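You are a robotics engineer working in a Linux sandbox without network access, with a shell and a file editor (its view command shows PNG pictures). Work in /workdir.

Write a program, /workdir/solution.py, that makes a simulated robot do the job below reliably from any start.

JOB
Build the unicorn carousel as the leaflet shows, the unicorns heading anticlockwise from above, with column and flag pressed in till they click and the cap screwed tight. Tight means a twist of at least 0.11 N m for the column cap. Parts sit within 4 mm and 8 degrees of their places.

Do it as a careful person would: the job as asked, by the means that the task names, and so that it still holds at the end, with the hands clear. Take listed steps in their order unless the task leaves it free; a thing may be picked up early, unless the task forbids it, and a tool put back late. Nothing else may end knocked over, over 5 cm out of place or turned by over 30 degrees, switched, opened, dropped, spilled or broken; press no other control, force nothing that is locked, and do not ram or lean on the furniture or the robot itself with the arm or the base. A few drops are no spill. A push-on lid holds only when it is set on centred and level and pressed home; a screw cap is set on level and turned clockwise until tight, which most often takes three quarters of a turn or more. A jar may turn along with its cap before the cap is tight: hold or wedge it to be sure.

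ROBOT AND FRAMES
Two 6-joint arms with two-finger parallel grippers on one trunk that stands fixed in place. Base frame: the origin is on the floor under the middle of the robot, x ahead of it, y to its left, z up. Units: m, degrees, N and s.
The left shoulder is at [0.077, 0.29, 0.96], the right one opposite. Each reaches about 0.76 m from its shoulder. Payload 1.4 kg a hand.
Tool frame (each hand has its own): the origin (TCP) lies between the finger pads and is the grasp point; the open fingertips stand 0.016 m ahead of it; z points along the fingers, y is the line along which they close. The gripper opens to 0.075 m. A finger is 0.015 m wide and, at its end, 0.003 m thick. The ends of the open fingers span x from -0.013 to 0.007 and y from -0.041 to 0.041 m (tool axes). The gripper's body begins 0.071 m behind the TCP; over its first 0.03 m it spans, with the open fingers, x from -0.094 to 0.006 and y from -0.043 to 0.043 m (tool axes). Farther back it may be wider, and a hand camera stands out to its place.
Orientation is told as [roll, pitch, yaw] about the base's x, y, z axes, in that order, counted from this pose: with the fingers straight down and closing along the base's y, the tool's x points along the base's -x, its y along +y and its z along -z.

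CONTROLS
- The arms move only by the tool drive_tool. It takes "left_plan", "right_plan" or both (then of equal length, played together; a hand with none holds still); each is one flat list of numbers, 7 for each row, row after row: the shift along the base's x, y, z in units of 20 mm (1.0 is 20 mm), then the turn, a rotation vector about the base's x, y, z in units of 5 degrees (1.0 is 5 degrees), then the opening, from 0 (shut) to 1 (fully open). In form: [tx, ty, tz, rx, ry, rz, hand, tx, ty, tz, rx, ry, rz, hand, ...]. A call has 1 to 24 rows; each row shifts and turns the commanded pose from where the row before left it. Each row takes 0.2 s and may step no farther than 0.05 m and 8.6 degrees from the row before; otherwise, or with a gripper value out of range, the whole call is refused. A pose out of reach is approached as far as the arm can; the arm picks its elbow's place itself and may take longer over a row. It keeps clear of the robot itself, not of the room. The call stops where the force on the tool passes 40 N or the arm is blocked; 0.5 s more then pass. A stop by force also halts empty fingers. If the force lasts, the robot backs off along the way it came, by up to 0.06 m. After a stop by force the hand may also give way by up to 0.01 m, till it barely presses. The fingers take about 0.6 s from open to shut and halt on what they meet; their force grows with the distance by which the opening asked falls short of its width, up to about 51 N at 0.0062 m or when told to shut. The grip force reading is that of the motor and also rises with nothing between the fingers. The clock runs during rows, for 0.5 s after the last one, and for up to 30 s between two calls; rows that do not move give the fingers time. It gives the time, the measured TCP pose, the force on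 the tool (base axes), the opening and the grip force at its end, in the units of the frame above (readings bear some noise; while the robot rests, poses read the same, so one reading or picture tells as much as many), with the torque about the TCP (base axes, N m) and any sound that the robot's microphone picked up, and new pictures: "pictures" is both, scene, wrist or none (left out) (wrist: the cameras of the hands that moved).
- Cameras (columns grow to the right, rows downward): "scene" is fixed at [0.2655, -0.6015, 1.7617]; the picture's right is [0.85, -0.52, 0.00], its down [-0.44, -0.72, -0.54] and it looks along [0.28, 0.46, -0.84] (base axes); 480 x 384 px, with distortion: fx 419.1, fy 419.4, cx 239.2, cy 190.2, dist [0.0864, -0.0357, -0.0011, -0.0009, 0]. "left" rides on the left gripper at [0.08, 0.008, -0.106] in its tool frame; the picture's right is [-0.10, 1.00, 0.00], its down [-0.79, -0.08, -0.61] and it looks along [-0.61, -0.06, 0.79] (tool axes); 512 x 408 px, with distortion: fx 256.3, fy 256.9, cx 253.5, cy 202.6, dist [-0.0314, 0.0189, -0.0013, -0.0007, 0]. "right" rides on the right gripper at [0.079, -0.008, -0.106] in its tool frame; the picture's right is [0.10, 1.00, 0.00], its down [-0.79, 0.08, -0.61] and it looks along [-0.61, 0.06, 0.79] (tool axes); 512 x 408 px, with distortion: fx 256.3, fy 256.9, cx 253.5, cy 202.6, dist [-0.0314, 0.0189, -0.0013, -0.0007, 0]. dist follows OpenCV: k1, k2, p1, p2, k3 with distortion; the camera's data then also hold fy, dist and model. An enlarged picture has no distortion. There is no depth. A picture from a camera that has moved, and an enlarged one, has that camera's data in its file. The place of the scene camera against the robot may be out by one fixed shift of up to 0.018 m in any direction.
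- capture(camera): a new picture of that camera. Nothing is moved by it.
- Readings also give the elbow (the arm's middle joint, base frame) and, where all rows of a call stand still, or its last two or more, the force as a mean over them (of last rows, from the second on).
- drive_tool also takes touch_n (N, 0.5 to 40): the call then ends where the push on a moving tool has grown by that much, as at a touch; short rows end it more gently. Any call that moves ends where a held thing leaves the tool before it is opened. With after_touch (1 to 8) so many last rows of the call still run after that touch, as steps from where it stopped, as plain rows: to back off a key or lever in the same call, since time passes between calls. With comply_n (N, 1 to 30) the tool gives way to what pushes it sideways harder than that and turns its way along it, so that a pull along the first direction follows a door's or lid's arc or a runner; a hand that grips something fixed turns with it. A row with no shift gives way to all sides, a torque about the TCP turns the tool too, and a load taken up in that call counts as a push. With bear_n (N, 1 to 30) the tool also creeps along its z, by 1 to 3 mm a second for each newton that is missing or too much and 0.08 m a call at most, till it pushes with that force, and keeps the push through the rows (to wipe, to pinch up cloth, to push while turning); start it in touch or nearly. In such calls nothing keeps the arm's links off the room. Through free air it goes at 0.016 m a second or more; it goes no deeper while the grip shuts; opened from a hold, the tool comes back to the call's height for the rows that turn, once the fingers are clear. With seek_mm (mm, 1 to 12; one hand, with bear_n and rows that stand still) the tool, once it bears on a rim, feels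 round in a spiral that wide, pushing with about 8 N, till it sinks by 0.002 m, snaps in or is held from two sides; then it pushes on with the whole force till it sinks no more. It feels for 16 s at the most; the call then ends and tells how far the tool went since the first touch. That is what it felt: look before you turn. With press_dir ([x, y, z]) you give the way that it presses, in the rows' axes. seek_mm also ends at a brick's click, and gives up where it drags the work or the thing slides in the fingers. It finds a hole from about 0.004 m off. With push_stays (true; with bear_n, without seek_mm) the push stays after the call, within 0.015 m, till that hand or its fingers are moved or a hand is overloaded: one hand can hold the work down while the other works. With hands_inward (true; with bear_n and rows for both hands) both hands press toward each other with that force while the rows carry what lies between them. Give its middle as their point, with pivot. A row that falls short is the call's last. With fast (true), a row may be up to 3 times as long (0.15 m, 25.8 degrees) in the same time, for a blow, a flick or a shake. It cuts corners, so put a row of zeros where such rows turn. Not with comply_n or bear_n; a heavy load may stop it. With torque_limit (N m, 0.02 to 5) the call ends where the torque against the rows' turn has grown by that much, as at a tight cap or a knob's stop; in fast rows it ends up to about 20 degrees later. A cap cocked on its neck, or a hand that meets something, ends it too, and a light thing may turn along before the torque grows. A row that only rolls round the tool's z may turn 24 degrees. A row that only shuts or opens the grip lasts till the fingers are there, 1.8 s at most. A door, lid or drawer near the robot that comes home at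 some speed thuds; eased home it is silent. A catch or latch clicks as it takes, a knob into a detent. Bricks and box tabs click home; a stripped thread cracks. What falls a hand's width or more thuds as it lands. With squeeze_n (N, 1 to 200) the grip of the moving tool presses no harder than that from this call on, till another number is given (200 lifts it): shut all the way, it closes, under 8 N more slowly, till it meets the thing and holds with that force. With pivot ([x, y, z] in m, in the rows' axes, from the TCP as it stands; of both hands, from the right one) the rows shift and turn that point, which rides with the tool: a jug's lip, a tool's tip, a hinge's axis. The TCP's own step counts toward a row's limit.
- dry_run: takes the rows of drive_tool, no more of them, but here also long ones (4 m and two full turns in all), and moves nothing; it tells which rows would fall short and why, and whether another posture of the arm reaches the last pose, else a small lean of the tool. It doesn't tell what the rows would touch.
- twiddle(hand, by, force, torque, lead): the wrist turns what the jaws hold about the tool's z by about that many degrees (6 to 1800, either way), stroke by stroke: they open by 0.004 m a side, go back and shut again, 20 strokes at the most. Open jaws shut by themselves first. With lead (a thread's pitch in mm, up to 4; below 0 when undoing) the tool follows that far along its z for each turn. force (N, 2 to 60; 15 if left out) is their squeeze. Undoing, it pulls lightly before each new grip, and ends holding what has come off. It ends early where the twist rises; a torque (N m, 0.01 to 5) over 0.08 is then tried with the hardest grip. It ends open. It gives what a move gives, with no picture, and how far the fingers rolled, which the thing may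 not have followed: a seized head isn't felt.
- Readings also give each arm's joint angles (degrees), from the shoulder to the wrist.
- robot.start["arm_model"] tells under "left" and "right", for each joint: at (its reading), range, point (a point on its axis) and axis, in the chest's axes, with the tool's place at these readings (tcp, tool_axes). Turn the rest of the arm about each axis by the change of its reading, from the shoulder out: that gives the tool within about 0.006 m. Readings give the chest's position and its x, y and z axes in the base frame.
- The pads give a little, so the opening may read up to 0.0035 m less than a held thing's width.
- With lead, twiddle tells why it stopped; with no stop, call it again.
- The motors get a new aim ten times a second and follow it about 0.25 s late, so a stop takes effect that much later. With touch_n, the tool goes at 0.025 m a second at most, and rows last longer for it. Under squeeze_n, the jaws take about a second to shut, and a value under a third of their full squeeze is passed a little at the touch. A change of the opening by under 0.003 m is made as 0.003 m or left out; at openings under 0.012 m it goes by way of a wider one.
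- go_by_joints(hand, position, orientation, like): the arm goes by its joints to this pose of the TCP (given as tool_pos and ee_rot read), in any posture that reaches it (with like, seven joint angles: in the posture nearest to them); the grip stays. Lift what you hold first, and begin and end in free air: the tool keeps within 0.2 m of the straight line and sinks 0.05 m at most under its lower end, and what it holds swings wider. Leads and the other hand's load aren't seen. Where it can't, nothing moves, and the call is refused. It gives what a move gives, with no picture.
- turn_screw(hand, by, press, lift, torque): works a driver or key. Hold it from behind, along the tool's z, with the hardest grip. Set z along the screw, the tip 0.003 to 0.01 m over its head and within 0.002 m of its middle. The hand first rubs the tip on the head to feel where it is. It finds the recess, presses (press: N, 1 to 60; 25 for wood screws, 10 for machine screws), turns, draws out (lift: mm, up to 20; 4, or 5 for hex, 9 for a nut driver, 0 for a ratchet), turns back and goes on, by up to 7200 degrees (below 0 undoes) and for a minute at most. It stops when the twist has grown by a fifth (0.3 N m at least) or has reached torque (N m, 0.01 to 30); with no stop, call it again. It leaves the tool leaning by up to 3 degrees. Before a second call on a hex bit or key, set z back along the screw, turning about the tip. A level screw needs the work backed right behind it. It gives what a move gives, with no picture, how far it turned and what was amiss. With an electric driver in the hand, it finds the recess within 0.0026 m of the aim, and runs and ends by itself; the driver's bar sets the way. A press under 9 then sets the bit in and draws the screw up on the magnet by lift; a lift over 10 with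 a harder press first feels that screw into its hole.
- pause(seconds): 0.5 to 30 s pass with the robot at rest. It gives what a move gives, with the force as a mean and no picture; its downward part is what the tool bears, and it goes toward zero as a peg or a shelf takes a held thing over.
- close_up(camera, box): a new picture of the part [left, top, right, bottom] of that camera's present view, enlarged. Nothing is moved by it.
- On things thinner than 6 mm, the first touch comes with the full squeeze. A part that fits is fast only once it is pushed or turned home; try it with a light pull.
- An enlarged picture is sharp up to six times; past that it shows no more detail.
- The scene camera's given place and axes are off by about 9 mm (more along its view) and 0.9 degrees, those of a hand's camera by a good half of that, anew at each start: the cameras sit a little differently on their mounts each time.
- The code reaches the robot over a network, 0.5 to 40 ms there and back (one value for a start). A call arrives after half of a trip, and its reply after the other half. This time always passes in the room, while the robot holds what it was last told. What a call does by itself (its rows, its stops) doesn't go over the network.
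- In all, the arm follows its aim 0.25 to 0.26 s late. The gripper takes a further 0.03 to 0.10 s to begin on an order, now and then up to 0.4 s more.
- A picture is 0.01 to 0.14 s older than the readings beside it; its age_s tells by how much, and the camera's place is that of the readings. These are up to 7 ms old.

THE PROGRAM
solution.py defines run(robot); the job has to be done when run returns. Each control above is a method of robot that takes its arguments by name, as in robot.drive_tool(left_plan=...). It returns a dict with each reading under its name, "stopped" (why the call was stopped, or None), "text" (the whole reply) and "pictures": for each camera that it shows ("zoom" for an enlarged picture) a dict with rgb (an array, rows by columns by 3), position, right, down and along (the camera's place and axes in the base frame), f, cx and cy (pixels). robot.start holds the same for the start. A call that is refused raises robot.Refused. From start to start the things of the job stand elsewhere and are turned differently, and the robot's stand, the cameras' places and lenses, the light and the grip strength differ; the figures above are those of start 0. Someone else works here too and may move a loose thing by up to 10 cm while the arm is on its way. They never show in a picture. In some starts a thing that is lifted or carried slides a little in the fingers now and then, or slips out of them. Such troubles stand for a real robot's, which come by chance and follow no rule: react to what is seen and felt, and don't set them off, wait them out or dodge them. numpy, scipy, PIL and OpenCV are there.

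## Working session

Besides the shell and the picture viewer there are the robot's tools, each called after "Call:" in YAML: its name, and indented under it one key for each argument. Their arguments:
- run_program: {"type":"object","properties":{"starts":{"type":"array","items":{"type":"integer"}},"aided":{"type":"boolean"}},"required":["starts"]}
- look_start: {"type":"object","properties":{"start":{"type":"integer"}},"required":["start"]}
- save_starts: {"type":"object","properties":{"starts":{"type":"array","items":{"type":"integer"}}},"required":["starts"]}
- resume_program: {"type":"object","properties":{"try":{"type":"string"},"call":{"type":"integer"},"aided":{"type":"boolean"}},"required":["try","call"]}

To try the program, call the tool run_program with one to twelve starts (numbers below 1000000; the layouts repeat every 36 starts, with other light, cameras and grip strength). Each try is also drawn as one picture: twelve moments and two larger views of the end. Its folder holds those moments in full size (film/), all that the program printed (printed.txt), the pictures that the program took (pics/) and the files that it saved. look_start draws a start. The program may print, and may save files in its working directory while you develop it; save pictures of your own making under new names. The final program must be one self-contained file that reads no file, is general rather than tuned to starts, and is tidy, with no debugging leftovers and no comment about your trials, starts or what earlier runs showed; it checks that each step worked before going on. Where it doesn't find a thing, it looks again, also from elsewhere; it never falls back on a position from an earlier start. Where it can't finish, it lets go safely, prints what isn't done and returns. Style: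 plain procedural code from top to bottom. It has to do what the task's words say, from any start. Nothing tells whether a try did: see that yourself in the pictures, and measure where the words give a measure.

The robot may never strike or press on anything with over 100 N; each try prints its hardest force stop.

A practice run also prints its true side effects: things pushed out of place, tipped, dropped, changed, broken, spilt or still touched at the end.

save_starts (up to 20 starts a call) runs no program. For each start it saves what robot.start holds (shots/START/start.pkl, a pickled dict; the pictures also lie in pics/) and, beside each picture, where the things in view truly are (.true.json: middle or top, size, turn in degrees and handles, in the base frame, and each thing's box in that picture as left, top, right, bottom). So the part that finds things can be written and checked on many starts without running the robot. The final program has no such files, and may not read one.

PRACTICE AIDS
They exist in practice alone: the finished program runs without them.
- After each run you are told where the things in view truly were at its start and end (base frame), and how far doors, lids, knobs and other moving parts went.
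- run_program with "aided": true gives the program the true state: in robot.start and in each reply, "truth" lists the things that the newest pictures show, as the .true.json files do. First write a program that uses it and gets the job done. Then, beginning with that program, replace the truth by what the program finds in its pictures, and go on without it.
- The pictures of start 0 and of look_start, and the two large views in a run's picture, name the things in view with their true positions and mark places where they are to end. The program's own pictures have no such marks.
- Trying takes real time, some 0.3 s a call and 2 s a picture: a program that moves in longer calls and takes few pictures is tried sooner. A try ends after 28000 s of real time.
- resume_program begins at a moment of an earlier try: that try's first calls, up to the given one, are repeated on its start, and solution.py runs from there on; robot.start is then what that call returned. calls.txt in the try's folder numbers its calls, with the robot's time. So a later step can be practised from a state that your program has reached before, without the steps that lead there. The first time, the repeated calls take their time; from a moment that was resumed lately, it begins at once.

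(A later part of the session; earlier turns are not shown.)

```bash
cd /workdir && cat src/40_shapes.py src/45_parts.py src/50_room.py
```

```text
# --------------------------------------------------------------------------------------- shapes

def lathe(profile, at=(0, 0), hides=True):
    """A turned surface. Rows are r, z and, with a 0, that no edge shows there; up the outside."""
    rows = np.array([(*row, 1)[:3] for row in profile], float)
    points, centres = rows[:, :2] * MM, np.tile(np.array(at) * MM, (len(rows), 1))
    normals = unit(np.diff(points, axis=0)[:, ::-1] * [1, -1])
    outward = unit(np.r_[normals[:1], normals[1:] + normals[:-1], normals[-1:]])
    return {"faces": list(np.c_[centres[1:], points[:-1], points[1:]]) if hides else [],
            "rims": list(np.c_[centres, points, outward][(rows[:, 2] > 0) & (rows[:, 0] > 0)])}


def prism(corners, half, pose=np.eye(4), parts=("lines", "blocks")):
    """A plate with its corners (x, z) anticlockwise; it has edges and, if convex, hides things."""
    flat = np.array(corners, float)
    front, back = [carry(pose, np.insert(flat, 1, y, axis=1) * MM) for y in (-half, half)]
    ahead = np.roll(front, -1, axis=0)
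    across = unit(back[0] - front[0])
    normals = np.r_[unit(np.cross(across, ahead - front)), [-across, across]]
    levels = np.sum(normals * np.r_[front, front[:1], back[:1]], axis=1)
    lines = np.r_[np.c_[front, ahead], np.c_[back, np.roll(back, -1, axis=0)], np.c_[front, back]]
    made = {"lines": list(lines), "blocks": [np.c_[normals, levels]]}
    return {part: made[part] for part in parts}


def rod(radius, low, high, at=(0, 0)):
    """A cylinder to keep clear of: middle, half sizes of its core, and radius."""
    return {"solids": [np.array([*at, (low + high) / 2, 0, 0, (high - low) / 2, radius]) * MM]}


def box(low, high):
    """A box to keep clear of."""
    low, high = np.array(low), np.array(high)
    return {"solids": [np.r_[(low + high) / 2, (high - low) / 2, 0] * MM]}


def plank(low, high):
    """A box that also has an outline."""
    corners = [(low[0], low[2]), (high[0], low[2]), (high[0], high[2]), (low[0], high[2])]
    middle = shift(y=(low[1] + high[1]) / 2 * MM)
    return {**prism(corners, (high[1] - low[1]) / 2, middle), **box(low, high)}


def circle(radius, height, count=12):
    angles = np.arange(count) * 2 * np.pi / count
    return np.c_[radius * np.cos(angles), radius * np.sin(angles), np.full(count, height)]


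def square(half, height):
    points = circle(1, 0, 32)
    return points * half / abs(points).max(1, keepdims=True) + [0, 0, height]


def lattice(*axes):
    return np.array(list(itertools.product(*axes)), float)


def balls(start, end, radius):
    """A row of spheres that stands for something that is moved."""
    count = int(np.ceil(norm(np.subtract(end, start)) / (1.4 * radius))) + 1
    return {"balls": list(np.c_[np.linspace(start, end, count), np.full(count, radius)] * MM)}


def hoop(span, height, radius):
    centres = circle(span, height, int(5 * span / radius) + 1)
    return {"balls": list(np.insert(centres, 3, radius, axis=1) * MM)}


def painted(colour, *points):
    """Points that show this colour from wherever they are seen."""
    return {"paint": [(colour, np.vstack(points) * MM)]}


def corners_of(solid):
    """Points that span a box or a cylinder."""
    if solid[6]:
        return solid[:3] + np.r_[circle(solid[6], -solid[5], 16), circle(solid[6], solid[5], 16)]
    return solid[:3] + solid[3:6] * lattice(*[(-1, 1)] * 3)


def joined(*pieces, **more):
    shape = {key: [row for piece in pieces for row in piece.get(key, [])]
             for key in ("faces", "rims", "lines", "blocks", "solids", "balls", "paint")}
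    shape["balls"] = np.reshape(shape["balls"], (-1, 4))
    if shape["solids"]:
        corners = np.vstack([corners_of(solid) for solid in shape["solids"]])
        middle = (corners.min(0) + corners.max(0)) / 2
        shape.update(corners=corners, middle=middle, radius=norm(corners - middle, axis=1).max(),
                     height=corners[:, 2].max())
    return {**shape, **more}


def new_thing(kind, pose):
    thing = {"kind": kind, "shape": SHAPES[kind], "pose": pose, "lean": np.eye(4),
             "placed": False, "sure": False}
    WORLD["things"].append(thing)
    return thing


def middle_of(thing):
    return carry(thing["pose"], thing["shape"]["middle"])


def things_of(*kinds):
    return [thing for thing in WORLD["things"] if thing["kind"] in kinds]


def all_but(*things):
    return [thing for thing in WORLD["things"] if not any(thing is one for one in things)]
HOLES = [(56, 0), (0, 56), (-56, 0), (0, -56)]
RACK_HOLES = [(-61, y) for y in (-75, -25, 25, 75)]
UNICORN_PEGS = [(-95, y) for y in (-50, 0, 50, 100)]
BOARD = 8.5
COAT = np.r_[lattice((-16, -5, 6, 17), (-3, 3), (18, 29)), [(-23, 0, 4), (22, 0, 4), (27, 0, 42)]]
HAIR = [(-26, 0, 25), (-28, 0, 18), (9, 0, 44), (12, 0, 50)]
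SLAB = plank((-140, -135, 0), (140, 135, BOARD))


def straw_shape(length, colour):
    return joined(
        lathe([(3.3, 1), (4.4, 0), (5.9, 0), (5.9, length), (4.4, length), (3.3, length - 1),
               (3.3, 1, 0)]),
        rod(6, 0, length), balls((0, 0, 6), (0, 0, length - 6), 6.5),
        painted(colour, *[circle(4, z, 4) for z in np.linspace(2, length - 2, 4)]), rests=(0, 90))


def unicorn_shape(*paints):
    blocks = [[(-21, 13.5), (21, 13.5), (21, 32), (-21, 32)],
              [(-27, 0), (-22.3, 0), (-11, 16.5), (-22.9, 20)],
              [(20.1, 0), (25.4, 0), (20.3, 21), (10.7, 16)],
              [(10.3, 31), (22.4, 31), (22.3, 44), (20.5, 50.5), (12.6, 51.3)],
              [(18.5, 41.4), (30.1, 37.4), (32.6, 40.9), (20.7, 50.6)]]
    return joined(
        prism([(-27, 0), (-22.3, 0), (-13, 13.5), (12.2, 13.5), (20.1, 0), (25.4, 0), (20.3, 21),
               (22.4, 31), (22.3, 40.1), (30.1, 37.4), (32.6, 40.9), (20.7, 50.6), (12.6, 51.3),
               (10.3, 32), (-21, 32), (-21, 21), (-22.9, 20)], 5.85, parts=["lines"]),
        *[prism(corners, 5.85, parts=["blocks"]) for corners in blocks],
        prism([(6.4, 31.8), (9.5, 32), (16.1, 51.1), (13.5, 54.3), (7.1, 45.3)], 2.5),
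        prism([(-30.8, 14.2), (-26.9, 12.6), (-21.1, 23.1), (-21.1, 31.3), (-28, 28.5)], 2.8),
        lathe([(4, 32, 0), (3.2, 32)], hides=False),
        box((-31, -6, 0), (25, 6, 32)), box((6, -6, 32), (33, 6, 60)),
        balls((-25, 0, 23), (16, 0, 23), 8), balls((-22, 0, 6), (-22, 0, 6), 7),
        balls((21, 0, 6), (21, 0, 6), 7), balls((15, 0, 40), (25, 0, 48), 9),
        *paints, rests=(0, 90, -90))


SHAPES = {
    "base": joined(
        lathe([(0, 0), (62, 0), (62, 17.6), (58, 21.7), (3.9, 21.7), (3.9, 44.6), (2.7, 46),
               (0, 46)]),
        rod(62, 0, 22), rod(4, 22, 46), painted("purple", circle(58, 4), circle(55, 20)),
        rests=[0], level=True),
    "disc": joined(
        lathe([(4.2, 1.4), (5.6, 0), (24.7, 0), (24.7, 10), (5.6, 10), (4.2, 8.6), (4.2, 1.4, 0)]),
        rod(25, 0, 10), hoop(20, 5, 5.5), painted("white", circle(22, 10), circle(13, 10, 6)),
        surround=circle(40, 0), rests=[0]),
    "deck": joined(
        lathe([(4.3, 0, 0), (75, 0), (75, 15), (25.5, 15), (25.5, 31), (23.45, 31), (22.25, 29.8),
               (22.25, 15, 0), (4.3, 15), (4.3, 0, 0)]),
        *[lathe([(4, 15, 0), (3.1, 15)], hole, hides=False) for hole in HOLES],
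        rod(75, 0, 15), rod(25.5, 15, 31), hoop(67.5, 7.5, 8), hoop(40, 7.5, 8),
        painted("teal", circle(72, 3), circle(72, 13)), rests=[0]),
    "hole": joined(lathe([(4, 15, 0), (3.1, 15)], hides=False), rod(4, 3, 15)),
    "column": joined(
        lathe([(0, 0), (21, 0, 0), (22.1, 3.9), (22.1, 108.8), (17.7, 121, 0), (13.5, 128, 0),
               (16.7, 129.6), (12.9, 130, 0), (12.9, 159), (0, 159)]),
        rod(22.2, 0, 115), rod(18, 115, 131), rod(13.5, 131, 159),
        balls((0, 0, 22), (0, 0, 105), 23), hoop(17, 5, 5), balls((0, 0, 130), (0, 0, 146), 15),
        painted("pink", *[circle(19, z, 8) for z in (7, 40, 73, 106)]),
        rests=(0, 90), yaws=(0, 180)),
    "pole": joined(
        lathe([(0, 0), (2, 0), (3, 1, 0), (3, 123), (2, 124), (0, 124)]), rod(3, 0, 124),
        balls((0, 0, 3), (0, 0, 121), 3.5), painted("gold", lattice([0], [0], range(22, 124, 9))),
        rests=[90]),
    "short straw": straw_shape(19.4, "orange"),
    "long straw": straw_shape(40, "blue"),
    "purple unicorn": unicorn_shape(painted("purple", COAT)),
    "white unicorn": unicorn_shape(painted("pink", HAIR), painted("white", COAT)),
    "canopy": joined(
        lathe([(80, 0), (80, 17.7), (23.5, 44), (16.3, 45.8), (16.3, 56), (13.8, 56), (13.8, 44, 0)]),
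        rod(80, 0, 22), rod(68, 22, 28), rod(55, 28, 34), rod(42, 34, 40), rod(29, 40, 45),
        rod(16.3, 45, 56), hoop(72, 9, 9), hoop(45, 24, 9),
        painted("pink", circle(76, 15, 15), circle(50, 30, 9)), rests=(0, 180)),
    "cap": joined(
        lathe([(13.5, 0), (16.1, 0), (16.1, 12.1, 0), (15.3, 12.9), (5.95, 12.9), (5.95, 22.8),
               (3.9, 22.8), (2.57, 21.5), (2.57, 10, 0)]),
        rod(16.1, 0, 13), rod(6, 13, 23), hoop(10, 6.5, 6.5), balls((0, 0, 17), (0, 0, 17), 7),
        painted("red", circle(14, 2, 8), circle(14, 11, 8), circle(4, 21, 4)),
        rests=(0, 90, 150), yaws=(0, 180)),
    "crown": joined(
        lathe([(17, 1.2), (18.2, 0, 0), (19.55, 0), (19.55, 15, 0), (17, 15), (17, 1.2, 0)]),
        *[prism([(-6.7, 15), (6.7, 15), (0, 24.7)], 1, turn(Z, 45 * DEG * k) @ shift(y=18.3 * MM))
          for k in range(8)],
        rod(19.6, 0, 25), hoop(13, 7, 7), hoop(13, 18, 7),
        painted("gold", circle(18, 3), circle(18, 13)),
        rests=(0, 90, 180), yaws=(0, 11, 22, 34, 180)),
    "flag": joined(
        lathe([(0, 0), (1.4, 0), (2.5, 1, 0), (2.5, 16, 0), (3.9, 16), (6, 18), (6, 28.2),
               (3.9, 30.1), (2.5, 30.1, 0), (2.5, 58), (0, 58)]),
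        prism([(2, 38.1), (33.9, 47.2), (2, 56.1)], 0.7),
        rod(2.5, 0, 58), rod(6, 16, 30), box((2, -1, 38), (18, 1, 56)), box((18, -1, 43), (34, 1, 52)),
        balls((0, 0, 3), (0, 0, 55), 3), balls((0, 0, 23), (0, 0, 23), 7),
        balls((8, 0, 47), (29, 0, 47), 4),
        painted("blue", circle(4, 19, 4), circle(4, 27, 4),
                [(6, 0, 42), (6, 0, 52), (12, 0, 47), (19, 0, 47), (26, 0, 47)]),
        painted("wood", lattice([0], [0], (3, 8, 13, 34, 45, 55))), rests=(95, -95)),
    "board": joined(
        SLAB, painted("wood", square(128, BOARD)), surround=square(152, 0),
        rests=[0], yaws=(0, 90), level=True),
    "pole board": joined(
        SLAB, plank((-74, -90, BOARD), (-48, 90, 26.7)),
        *[rod(3, BOARD, 17, (-111, y)) for _, y in RACK_HOLES], level=True),
    "unicorn board": joined(
        SLAB, plank((-68, -113, BOARD), (-42, -87, 20)),
        *[rod(3, BOARD, 30, peg) for peg in UNICORN_PEGS],
        painted("purple", [(x + along, y, 34) for x, y in UNICORN_PEGS for along in (-15, 0, 15)]),
        level=True),
    "leaflet": joined(
        plank((-210, -1, 0), (210, 1, 305)),
        painted("white", lattice(range(-200, 201, 50), [0], (8, 100, 190, 298))),
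        surround=lattice(range(-200, 201, 50), [-15], [-10]), rests=[-30], level=True),
    "stand": joined(box((-200, -490, 0), (160, 490, 893)), rod(45, 893, 975, (60, 300)),
                    rod(45, 893, 975, (60, -300))),
    "walls": joined(box((-800, -900, -700), (700, -710, 900)), box((-800, 850, -700), (700, 950, 900)),
                    box((240, -900, 420), (700, 900, 900))),
    "unknown": joined(box((160, -900, 700), (1200, 900, 880)), box((680, -330, 700), (1200, 330, 1020))),
}

# How each part is held: its width, the stretch of its axis that the pads may take, the squeeze
# in N and, unless it is round, the directions from which the hand may come.
HOLDS = {"disc": (49.4, 0, 10, 20), "deck": (51, 16, 31, 40), "column": (44.2, 45, 105, 20),
         "pole": (6, 35, 122, 15), "short straw": (11.8, 0, 19.4, 10), "long straw": (11.8, 0, 40, 10),
         "purple unicorn": (11.7, 14, 32, 10, (0, 180)), "white unicorn": (11.7, 14, 32, 10, (0, 180)),
         "canopy": (32.6, 46, 56, 35), "cap": (32.2, 0, 12, 15), "crown": (39.1, 0, 15, 12),
         "flag": (12, 18, 28, 30)}
WEIGHTS = {"deck": 2.0, "column": 0.7}

# How each part goes on its carrier: the heights in the carrier's frame at which it is seated, is
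# let go, meets the carrier and is clear of it; the height of the place on the part that meets it;
# how exactly that has to be aimed; and the forces with which it is pushed home, one after another.
Fit = namedtuple("Fit", "seated released meets clear mouth slack forces")
FITS = {"disc": Fit(21.7, 21.7, 46, 46, 0, 0.6, (1, 2, 3)),
        "deck": Fit(31.1, 31.1, 46, 46, 0, 0.6, (2, 4, 6)),
        "column": Fit(18, 18, 33, 34, 0, 0.7, (17, 19, 22, 25)),
        "pole": Fit(3, 3, 15, 15, 0, 0.65, (1, 1.5, 2)),
        "short straw": Fit(12, 99, 124, 124, 0, 0.6, (0, 0)),
        "long straw": Fit(12, 99, 124, 124, 0, 0.6, (0, 0)),
        "purple unicorn": Fit(17.9, 85.5, 110.5, 124, 13.5, 0.65, (0, 0)),
        "white unicorn": Fit(38.5, 85.5, 110.5, 124, 13.5, 0.65, (0, 0)),
        "canopy": Fit(86, 86, 115, 159, 44, 0.6, (1, 2, 3)),
        "cap": Fit(148, 148, 159, 159, 0, 0.6, (2, 3, 4)),
        "crown": Fit(131.6, 131.6, 171, 171, 0, 0.6, (1, 2, 3)),
        "flag": Fit(10, 10, 22.8, 22.8, 0, 0.6, (8, 12, 16, 20, 25))}

ANCHORS = ("base", "deck", "column", "canopy", "cap")
# By how many mm and degrees parts may stand off their seats.
LOOSENESS = {"deck": (0.25, (0.6, 0.6, 3)), "pole": (0.4, (3, 3, 0.1)),
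             "purple unicorn": (0.4, (2, 2, 5)), "white unicorn": (0.4, (2, 2, 5))}
# ------------------------------------------------------------------------------------ clearance

FAR = 0.04
FINGER = joined(*[balls((front, half, z), (back, half, z), radius) for z, front, back, half, radius
                  in [(13.5, 4.5, -4.5, 1.5, 2.5), (8, 4, -10, 2, 3), (1, 3, -17, 2.5, 4),
                      (-8, 2, -26, 3.5, 5), (-19, 1, -37, 5.5, 6.5), (-31, -1, -49, 8, 9),
                      (-45, -3, -64, 10, 11), (-60, -4, -84, 12, 13)]],
                balls((3, 9, -26), (3, 22, -63), 5.5))["balls"]
PALM = joined(balls((-4, -28, -76), (-4, 28, -76), 11),
              *[balls((-2, y, -76), (-86, y, -76), 9) for y in (-36, 36)],
              *[balls((-14, y, -86), (-76, y, -84), 17) for y in (-28, 0, 28)],
              balls((-44, 0, -110), (-44, 0, -180), 31), balls((-5, 0, -113), (60, 0, -115), 10),
              balls((87, 0, -115), (87, 0, -115), 24))["balls"]
IN_VIEW = 2 * len(FINGER) + 33
LINK_BALLS = [(3, joined(balls((0, 0, 0), (0, 0, 0), 42), balls((-70, 0, 74), (-50, 0, 74), 38))),
              (2, joined(balls((-60, 0, 60), (-60, 0, 220), 38))),
              (1, joined(balls((0, 0, 110), (0, 0, 264), 48)))]
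ARM_SOLIDS = [(6, joined(box((-96, -62, -98), (8, 62, -30)), box((-50, -48, -30), (8, 48, 17)),
                         rod(31, -200, -95, (-44, 0)), box((-20, -8, -122), (70, 8, -106)),
                         rod(24, -135, -95, (87, 0)))),
              (3, joined(box((-100, -35, -38), (38, 35, 108)))),
              (2, joined(box((-95, -36, -40), (30, 36, 80)), rod(36, 60, 245, (-60, 0)))),
              (1, joined(rod(45, -40, 300)))]


def hand_balls(opening):
    """Spheres (x, y, z, radius) that fill the hand; the camera's come last."""
    sides = np.repeat([1, -1, 0], [len(FINGER), len(FINGER), len(PALM)])[:, None] * [0, 0.5, 0, 0]
    return np.r_[FINGER, FINGER * [1, -1, 1, 1], PALM] + np.multiply.outer(opening, sides)


def arm_balls(arm, joints, opening):
    frames = link_frames(arm["root"], joints)
    groups = [(6, hand_balls(opening))] + [(link, shape["balls"]) for link, shape in LINK_BALLS]
    return np.concatenate([moved_balls(frames[..., link, :, :], rows) for link, rows in groups], -2)


def moved_balls(pose, rows):
    centres = carry(pose, rows[..., :3])
    return np.concatenate([centres, np.broadcast_to(rows[..., 3:], centres.shape[:-1] + (1,))], -1)


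def arm_things(arm, joints=None):
    """The arm as obstacles for the other one."""
    frames = link_frames(arm["root"], posture(arm) if joints is None else joints)
    return [{"shape": shape, "pose": frames[link], "berth": 0.02} for link, shape in ARM_SOLIDS]


def gaps(spheres, obstacles, floor=TABLE):
    """The least distance, up to FAR, from each set of spheres to the table and the obstacles."""
    flat = spheres.reshape(-1, 4)
    order = np.argsort(flat[:, 2] - flat[:, 3])
    centres, radii = flat[order, :3], flat[order, 3]
    lows = centres[:, 2] - radii
    least = np.minimum(lows - floor, FAR)
    for thing in obstacles:
        pose, shape, berth = thing["pose"], thing["shape"], thing.get("berth", 0)
        middle, span = middle_of(thing), shape["radius"] + berth + FAR
        count = np.searchsorted(lows, middle[2] + span)
        apart = centres[:count] - middle
        near = np.flatnonzero(np.einsum("ij,ij->i", apart, apart) < (span + radii[:count]) ** 2)
        if not len(near):
            continue
        local = (centres[near] - pose[:3, 3]) @ pose[:3, :3]
        for solid in shape["solids"]:
            x, y, z = (abs(local - solid[:3]) - solid[3:6]).T
            side = (np.hypot(np.maximum(x, 0), np.maximum(y, 0))
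                    + np.minimum(np.maximum(x, y), 0) - solid[6])
            distance = (np.hypot(np.maximum(side, 0), np.maximum(z, 0))
                        + np.minimum(np.maximum(side, z), 0))
            least[near] = np.minimum(least[near], distance - radii[near] - berth)
    result = np.empty(len(flat))
    result[order] = least
    return result.reshape(spheres.shape[:-1]).min(-1)


def own_gap(arm, joints):
    """The distance from the hand's body to the same arm's upper arm."""
    frames = link_frames(arm["root"], joints)
    x, y, z = np.moveaxis(carry(inv(frames[:, 1]) @ frames[:, 6], PALM[:, :3]), -1, 0)
    return (np.sqrt(x * x + y * y + (z - np.clip(z, 0, 0.264)) ** 2) - PALM[:, 3]).min(-1) - 0.05


def room(arm, joints, obstacles=None):
    """The clearance of the arm, and of what it holds, at these postures."""
    if obstacles is None:
        obstacles = all_but(arm["held"]) + arm_things(other(arm))
    spheres = arm_balls(arm, joints, arm["width"])
    if arm["held"]:
        load = moved_balls(tool_pose(arm["root"], joints) @ arm["grip"],
                           arm["held"]["shape"]["balls"])
        spheres = np.concatenate([spheres, load], -2)
    return np.minimum(gaps(spheres, obstacles), own_gap(arm, joints))


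def free_way(arm, start, end):
    """Whether the straight way between two postures is clear; near tight ends less room will do."""
    distance = 0.45 * abs(end - start).max()
    part = np.linspace(0, 1, int(distance / 0.012) + 2)
    rooms = room(arm, start + part[:, None] * (end - start))
    needed = np.minimum(rooms[0] + 0.12 * distance * part, rooms[-1] + 0.12 * distance * (1 - part))
    return bool((rooms > np.minimum(needed - 2 * MM, 0.022)).all())


def escape(arm, joints):
    """Small steps that lead from a posture in a tight spot out into the open."""
    path, gap = [joints], room(arm, joints[None])[0]
    for _ in range(20):
        if gap > 0.026:
            break
        tool = tool_pose(arm["root"], path[-1])
        size = np.clip(gap, 5 * MM, 0.015) * np.repeat([1, 2], 3)
        steps = np.r_[np.c_[RANDOM.normal(0, 1, (60, 3)), np.zeros((60, 3))], RANDOM.normal(0, 1, (60, 6))]
        options = solve_joints(arm["root"], np.array([nudged(tool, step) for step in unit(steps) * size]))
        options = options[leeway(options) > min(leeway(path[-1]), 0)]
        rooms = np.r_[room(arm, options), gap]
        if rooms.argmax() < len(options):
            path, gap = path + [options[rooms.argmax()]], rooms.max()
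    return path


def join_up(arm, start, goal):
    """A clear path between two postures in the open, or None: paths grow from both ends."""
    if free_way(arm, start, goal):
        return [start, goal]
    grown = [[start]], [[goal]]
    for number, spread in enumerate(np.repeat([10, 20, 35, 20, 45, 20, 45], 2) * DEG):
        own, far = grown[number % 2], grown[1 - number % 2]
        tips, aims = [np.array([path[-1] for path in paths]) for paths in (own, far)]
        stops = RANDOM.choice(tips, 120)
        rise = shift(*RANDOM.uniform((-0.08, -0.05, 0), (0.03, 0.05, 0.16), (30, 3)).T)
        stops[:30] = solve_joints(arm["root"], rise @ tool_pose(arm["root"], stops[:30]))
        stops[30:] += (RANDOM.uniform(0, 0.7, (90, 1)) * (RANDOM.choice(aims, 90) - stops[30:])
                       + RANDOM.normal(0, spread, (90, 6)))
        stops = stops[leeway(stops) > 0]
        stops = stops[room(arm, stops) > 0.028]
        for stop in sorted(stops, key=lambda stop: norm(stop - start) + norm(stop - goal))[:24]:
            path = own[norm(tips - stop, axis=1).argmin()]
            if free_way(arm, path[-1], stop):
                own.append(path + [stop])
                for i in norm(aims - stop, axis=1).argsort()[:2]:
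                    if free_way(arm, stop, aims[i]):
                        return (own[-1] + far[i][::-1])[::1 - 2 * (number % 2)]
    return None


def find_way(arm, goal):
    """A clear path to a posture, or None."""
    away, back = escape(arm, posture(arm)), escape(arm, goal)
    between = join_up(arm, away[-1], back[-1])
    if between is None:
        return None
    path = away[:-1] + between + back[::-1][1:]
    for i in range(len(path) - 2, 0, -1):
        if free_way(arm, path[i - 1], path[i + 1]):
            del path[i]
    return path[1:]


def travel(arm, goal):
    path = find_way(arm, goal)
    if path is None:
        raise Trouble(f"no clear way for the {arm['side']} arm")
    follow(arm, path)
```

```bash
cd /workdir && cat src/75_plans.py src/85_turning.py src/90_steps.py
```

```text
# ------------------------------------------------------------------------------ planning grasps

LIFT = 0.045


def grasps(kind, count):
    """Random poses of the hand in a part's frame, and a cost for how little of it the pads hold."""
    _, low, high, _, *sides = HOLDS[kind]
    around = RANDOM.choice(sides[0], count) if sides else RANDOM.uniform(0, 360, count)
    poses = (shift(z=RANDOM.uniform(low, high, count) * MM)
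             @ hand_pose(around * DEG, RANDOM.uniform(-180, 180, count) * DEG)
             @ shift(RANDOM.uniform(-3, 8, count) * MM, 0, RANDOM.triangular(-13, -13, 6, count) * MM))
    axis = lattice([0], [0], np.linspace(low, high, 25)) * MM
    x, _, z = np.moveaxis(carry(inv(poses), axis) / MM, -1, 0)
    held = ((x < 6) & (z < 15) & (z > -12) & (x > z - 19) & (x > -16)).mean(1) * (high - low)
    return poses, 3 * np.maximum(1 - held / min(high - low, 16), 0) ** 2 + 9 * (held < 4)


def upward(arm, tools, heights):
    """The postures for each tool pose, raised by each of the heights."""
    return solve_joints(arm["root"], shift(z=np.asarray(heights)) @ tools[:, None])


def awkwardness(joints):
    """A cost for joints near their ends and for a stretched elbow, which is hard to steer."""
    spare = leeway(joints)
    return np.where(spare > 0, np.exp(-abs(spare) / (6 * DEG))
                    + np.exp((48 * DEG - joints[..., 2]) / (14 * DEG)), np.inf)


def strain(arm, tools, rise):
    """A quick cost for tool poses that are reached from above: joint ranges, slope and table."""
    corners = [(7, 0, 16), (-4, 0, 16), (-92, 0, -60), (-44, 0, -190), (87, 0, -115)]
    heights = carry(tools, np.array(corners) * MM)[..., 2] - TABLE
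    good = (heights > np.array([0, 0, 15, 35, 28]) * MM).all(1) & (abs(tools[:, 2, 1]) < 0.45)
    costs = np.full(len(tools), np.inf)
    costs[good] = awkwardness(upward(arm, tools[good], (0, rise))).max(1) + 4 * tools[good, 2, 1] ** 2
    return costs


def crowding(arm, joints, opening, obstacles):
    """A cost for coming near things; the fingertips may come very near to what things lie on."""
    spheres = arm_balls(arm, joints, opening)
    spheres[..., 2 * len(FINGER):, 3] += 3 * MM
    flat = [thing for thing in obstacles if thing["kind"].endswith("board")]
    others = [thing for thing in obstacles if not thing["kind"].endswith("board")]
    below, beside = gaps(spheres, flat), gaps(spheres, others, 0)
    cost = np.exp(-abs(below) / MM) + 2 * np.exp(-abs(beside) / (2.5 * MM))
    return np.where((below > 0) & (beside > 0) & (own_gap(arm, joints) > 0.01), cost, np.inf)


def cheapest(costs, count):
    order = np.argsort(costs)[:count]
    return order[np.isfinite(costs[order])]


def way_out(arm, tool, opening, obstacles):
    """The tool pose to which the open hand best draws back from a grasp, or None."""
    share = np.array([0, 0.35, 0.65, 1])[:, None]
    steps = unit(share * UP - (1 - share) * tool[:3, 2])[:, None] * np.arange(10)[:, None] * 0.008
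    poses = shift(*np.moveaxis(steps, -1, 0)) @ tool
    joints = solve_joints(arm["root"], poses)
    free = gaps(arm_balls(arm, np.nan_to_num(joints), opening), obstacles)
    good = np.cumprod((leeway(joints) > -2 * DEG) & (free > np.minimum(free[:, :1], 2 * MM) - MM), 1)
    scores = np.where(good, np.minimum(free, 0.016) - 0.0002 * abs(np.arange(10) - 5), -1)
    scores += 0.5 * np.minimum(free[:, 1:4], 6 * MM).mean(1, keepdims=True)
    best = np.unravel_index(scores.argmax(), scores.shape)
    return poses[best] if good[best] and free[best] > 6 * MM else None


def fitting_grasps(kind, count=3000):
    """Grasps in which the hand meets the part only with its pads."""
    if "grasps" not in SHAPES[kind]:
        poses, costs = grasps(kind, 4 * count)
        keep = cheapest(costs + RANDOM.uniform(0, 1.5, len(costs)), 2 * count)
        free = gaps(moved_balls(poses[keep], hand_balls((HOLDS[kind][0] + 8) * MM)),
                    [{"shape": SHAPES[kind], "pose": np.eye(4)}], -1)
        good = free > 0.5 * MM
        poses, costs = poses[keep[good]], costs[keep[good]] + np.exp(-free[good] / MM)
        mouths = carry(inv(poses @ WORLD["arms"][0]["mount"]), FITS[kind].mouth * MM * UP)
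        aside = np.arctan2(abs(mouths[:, 1]), mouths[:, 2])
        SHAPES[kind]["grasps"] = poses, costs + np.clip(aside / (10 * DEG) - 2.6, 0, 2)
    poses, costs = SHAPES[kind]["grasps"]
    if kind == "flag" or "unicorn" in kind:
        return poses, costs
    chosen = RANDOM.integers(0, len(poses), 8 * count)
    return turn(Z, RANDOM.uniform(0, 360, len(chosen)) * DEG) @ poses[chosen], costs[chosen]


def ways_to_take(arm, thing):
    """Grasps by which this arm can lift a part: poses in its frame, openings and costs."""
    holds, costs = fitting_grasps(thing["kind"], 12000 if thing["kind"] == "flag" else 3000)
    tools = thing["pose"] @ holds
    costs = costs + strain(arm, tools, LIFT)
    keep = cheapest(costs + RANDOM.uniform(0, 2, len(costs)), 900)
    spare = RANDOM.choice([3 * MM, 5 * MM, 8 * MM, 8 * MM], len(keep))
    openings = np.minimum(HOLDS[thing["kind"]][0] * MM + 2 * spare, JAW)
    costs = costs[keep] + 1.5 * np.exp(-spare / (3 * MM))
    joints = upward(arm, tools[keep], (0, 0.02, LIFT))
    for level in range(3):
        good = np.isfinite(costs)
        costs[good] += crowding(arm, joints[good, level], openings[good], all_but(thing)) / (1 + level)
    best = cheapest(costs, 500)
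    return holds[keep[best]], openings[best], costs[best]


def ways_to_put(arm, kind, holds, costs, goal, obstacles, count=20):
    """Of these grasps and the goal's poses, the pairs that let a part be set down from above.

    Gives the grasp's and the pose's number and the cost; best first.
    """
    pairs = np.unique(RANDOM.integers(0, [len(holds), len(goal["poses"])], (20000, 2)), axis=0)
    tools = goal["poses"][pairs[:, 1]] @ holds[pairs[:, 0]]
    costs = costs[pairs[:, 0]] + goal["costs"][pairs[:, 1]] + 2 * strain(arm, tools, goal["rise"])
    keep = cheapest(costs + RANDOM.uniform(0, 1, len(costs)), 600)
    joints = upward(arm, tools[keep], np.linspace(0, goal["rise"], int(goal["rise"] / 0.015) + 2))
    opening, costs = (HOLDS[kind][0] + 6) * MM, costs[keep]
    crowds = crowding(arm, joints[:, 0], opening, obstacles)
    good = cheapest(costs + crowds, 120)
    costs = costs[good] + np.max([crowds[good]] + [
        crowding(arm, joints[good, level], opening, obstacles)
        for level in range(1, joints.shape[1])], axis=0)
    return [(*pairs[keep[good[i]]], costs[i]) for i in cheapest(costs, count)]


def goal_for(job):
    """The poses in which a part may be let go, and from how high it comes."""
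    way = FITS[job["kind"]]
    yaws = np.zeros(1) if "unicorn" in job["kind"] else np.arange(0, 360, 3.0)
    place = (job["carrier"]["pose"] @ inv(job["carrier"]["lean"]) @ job["seat"]
             @ shift(z=(way.released - way.seated) * MM))
    return {"poses": place @ turn(Z, yaws * DEG), "costs": 0 * yaws,
            "rise": (way.clear - way.released + 14) * MM}


def plan_transfer(thing, goal):
    """The best way to take a part and to set it down at the goal, or None."""
    plans = []
    for arm in WORLD["arms"]:
        holds, openings, costs = ways_to_take(arm, thing)
        if not len(holds):
            continue
        for i, j, cost in ways_to_put(arm, thing["kind"], holds, costs, goal, all_but(thing)):
            if way_out(arm, thing["pose"] @ holds[i], openings[i], WORLD["things"]) is not None:
                plans.append({"arm": arm, "thing": thing, "hold": holds[i], "opening": openings[i],
                              "target": goal["poses"][j], "cost": cost})
                break
    return min(plans, key=lambda plan: plan["cost"], default=None)


def free_places(thing, count=1500):
    """Random poses in which a part would rest between or on the boards, clear of everything."""
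    shape = thing["shape"]
    boards = np.array([board["pose"][:2, 3] for board in things_of("pole board", "unicorn board")])
    low, high = np.array([boards[:, 0].mean() - 0.14, boards[:, 1].min() - 0.1]), boards.max(0) + 0.1
    spin = RANDOM.uniform(0, 360, count) * (thing["kind"] != "flag" and "unicorn" not in thing["kind"])
    poses = (shift(*RANDOM.uniform(low, high, (count, 2)).T) @ turn(Z, RANDOM.uniform(0, 7, count))
             @ turn(X, RANDOM.choice(shape["rests"][:2], count) * DEG) @ turn(Z, spin * DEG)
             @ shift(*-shape["middle"]))
    corners = carry(poses, shape["corners"])
    ground = ground_under(corners + 0.012 * unit(corners - corners.mean(1, keepdims=True)))
    poses[:, 2, 3] += ground.max(1) - corners[..., 2].min(1) + MM
    good = (np.ptp(ground, axis=1) == 0) & (corners[..., 0].min(1) > low[0] - 0.02)
    raised = moved_balls(shift(z=0.012) @ poses, shape["balls"])
    flat = [one for one in all_but(thing) if one["kind"].endswith("board")]
    good &= gaps(raised, flat) > 0.008
    return poses[good & (gaps(raised, all_but(thing, *flat), 0) > 0.025)]


def stopover(thing, goal):
    """As a goal, the places on the table from which a part could best be taken to its goal."""
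    places = free_places(thing)
    totals = np.full(len(places), 6.0)
    holds, costs = fitting_grasps(thing["kind"])
    for arm in WORLD["arms"]:
        for i, _, cost in ways_to_put(arm, thing["kind"], holds, costs, goal, all_but(thing), 120):
            totals = np.minimum(totals, cost + strain(arm, places @ holds[i], LIFT))
    return {"poses": places, "costs": totals, "rise": LIFT}
# ------------------------------------------------------------------------ turning about the axis

STEP = 5 * DEG


def arcs(arm, point, opening, obstacles, wanted):
    """The best run of tool poses, STEP apart and anticlockwise, that grip an upright axis at a
    point with the fingertips; gives its cost, too."""
    headings = bearing(point - arm["root"][:3, 3]) + np.arange(-30, 31) * STEP
    best = (np.inf, None)
    for tilt in np.arange(0, 71, 10) * DEG:
        hand = hand_pose(headings, np.full(len(headings), tilt))
        corner = carry(hand[0], np.array([4, 0, -3]) * MM)[2] + 0 * tilt
        tools = shift(*point) @ shift(z=-min(corner, -3 * MM) - 3 * MM) @ hand @ shift(-3 * MM, 0, -10 * MM)
        joints = solve_joints(arm["root"], tools)
        costs = awkwardness(joints)
        good = np.isfinite(costs)
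        costs[good] += crowding(arm, joints[good], opening, obstacles)
        for length in range(3, min(int(abs(wanted) / STEP) + 2, 37)):
            runs = np.lib.stride_tricks.sliding_window_view(costs, length + 1).max(1)
            cost = runs.min() + 0.6 * np.ceil(abs(wanted) / STEP / length - 0.01)
            if cost < best[0]:
                best = (cost, tools[runs.argmin():][:length + 1])
    return best


def stroke(arm, tools):
    """Turn what stands between the jaws along a run of tool poses; gives by how much."""
    set_jaws(arm, 0)
    start = tool_now(arm)
    follow(arm, solve_joints(arm["root"], tools[1:]), 0.011, learn=False)
    angle = difference(tool_now(arm), start)[5]
    say("stroke", arm["side"], dg(angle), mm(arm["width"]), md(difference(tool_now(arm), tools[-1])))  #D
    return angle


def spin_deck(angle):
    """Turn the deck, with all that is on it, by the column's neck."""
    column = things_of("column")[0]
    neck, opening = carry(column["pose"], 146 * MM * UP), 0.042
    arm, (_, tools) = min([(arm, arcs(arm, neck, opening, WORLD["things"], angle)) for arm in WORLD["arms"]],
                          key=lambda pair: pair[1][0])
    if tools is None:
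        raise Trouble("the deck cannot be turned")
    tools = tools[::int(np.sign(angle))]
    park(other(arm))
    set_jaws(arm, opening, squeeze_n=8)
    travel(arm, solve_joints(arm["root"], way_out(arm, tools[0], opening, WORLD["things"])))
    glide(arm, tools[0])
    while True:
        run = tools[:round(abs(angle) / STEP) + 1]
        settle(arm, run[0], np.zeros(3), ROUGH, 2)
        turned = stroke(arm, run)
        spin_model(turned)
        angle -= turned
        set_jaws(arm, opening)
        if abs(angle) < 2 * STEP:
            break
        follow(arm, solve_joints(arm["root"], run[::-1][1:]), 0.02)
    glide(arm, way_out(arm, tool_now(arm), opening, WORLD["things"]))
# ------------------------------------------------------------------------------------ the steps

def job_for(kind, carrier, hole=(0, 0), yaw=0.0):
    return {"kind": kind, "carrier": carrier,
            "seat": shift(*np.r_[hole, FITS[kind].seated] * MM) @ turn(Z, yaw)}


def offer(kind):
    """A loose part of this kind and, for each arm, grasps of it with their costs.

    Grasps that it takes a stopover to get are among them, at a price.
    """
    loose = [thing for thing in things_of(kind) if not thing["placed"]]
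    thing = min(loose, key=lambda thing: thing.get("failures", 0) + norm(middle_of(thing) - middle_of(carousel()[0])))
    holds, costs = [rows[:400] for rows in fitting_grasps(kind)]
    takes = [ways_to_take(arm, thing) for arm in WORLD["arms"]]
    return thing, [(arm, np.r_[own, holds], np.r_[own_costs, costs + 6])
                   for arm, (own, _, own_costs) in zip(WORLD["arms"], takes)]


def choose(jobs):
    """The job that is best done next, the part for it and the spin that the deck is to get first."""
    offers = {kind: offer(kind) for kind in {job["kind"] for job in jobs}}
    on_deck = jobs[0]["kind"] == "pole" or jobs[0]["carrier"]["kind"] == "pole"
    best = (np.inf, 0, jobs[0])
    for spin in sorted(np.arange(-170, 181, 17.0) * DEG, key=abs) if on_deck else ():
        price = 1.5 * (spin != 0) + abs(spin) / (150 * DEG)
        if price + 1 > best[0]:
            break
        spin_model(spin)
        for job in jobs:
            thing, ways = offers[job["kind"]]
            for arm, holds, costs in ways:
                for *_, cost in ways_to_put(arm, job["kind"], holds, costs, goal_for(job), all_but(thing), 1):
                    best = min(best, (cost + price, spin, job), key=lambda option: option[0])
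        spin_model(-spin)
    say("choose", best[2]["kind"], f"{best[0]:.1f}", dg(best[1]))  #D
    return best[2], offers[best[2]["kind"]][0], best[1]
```

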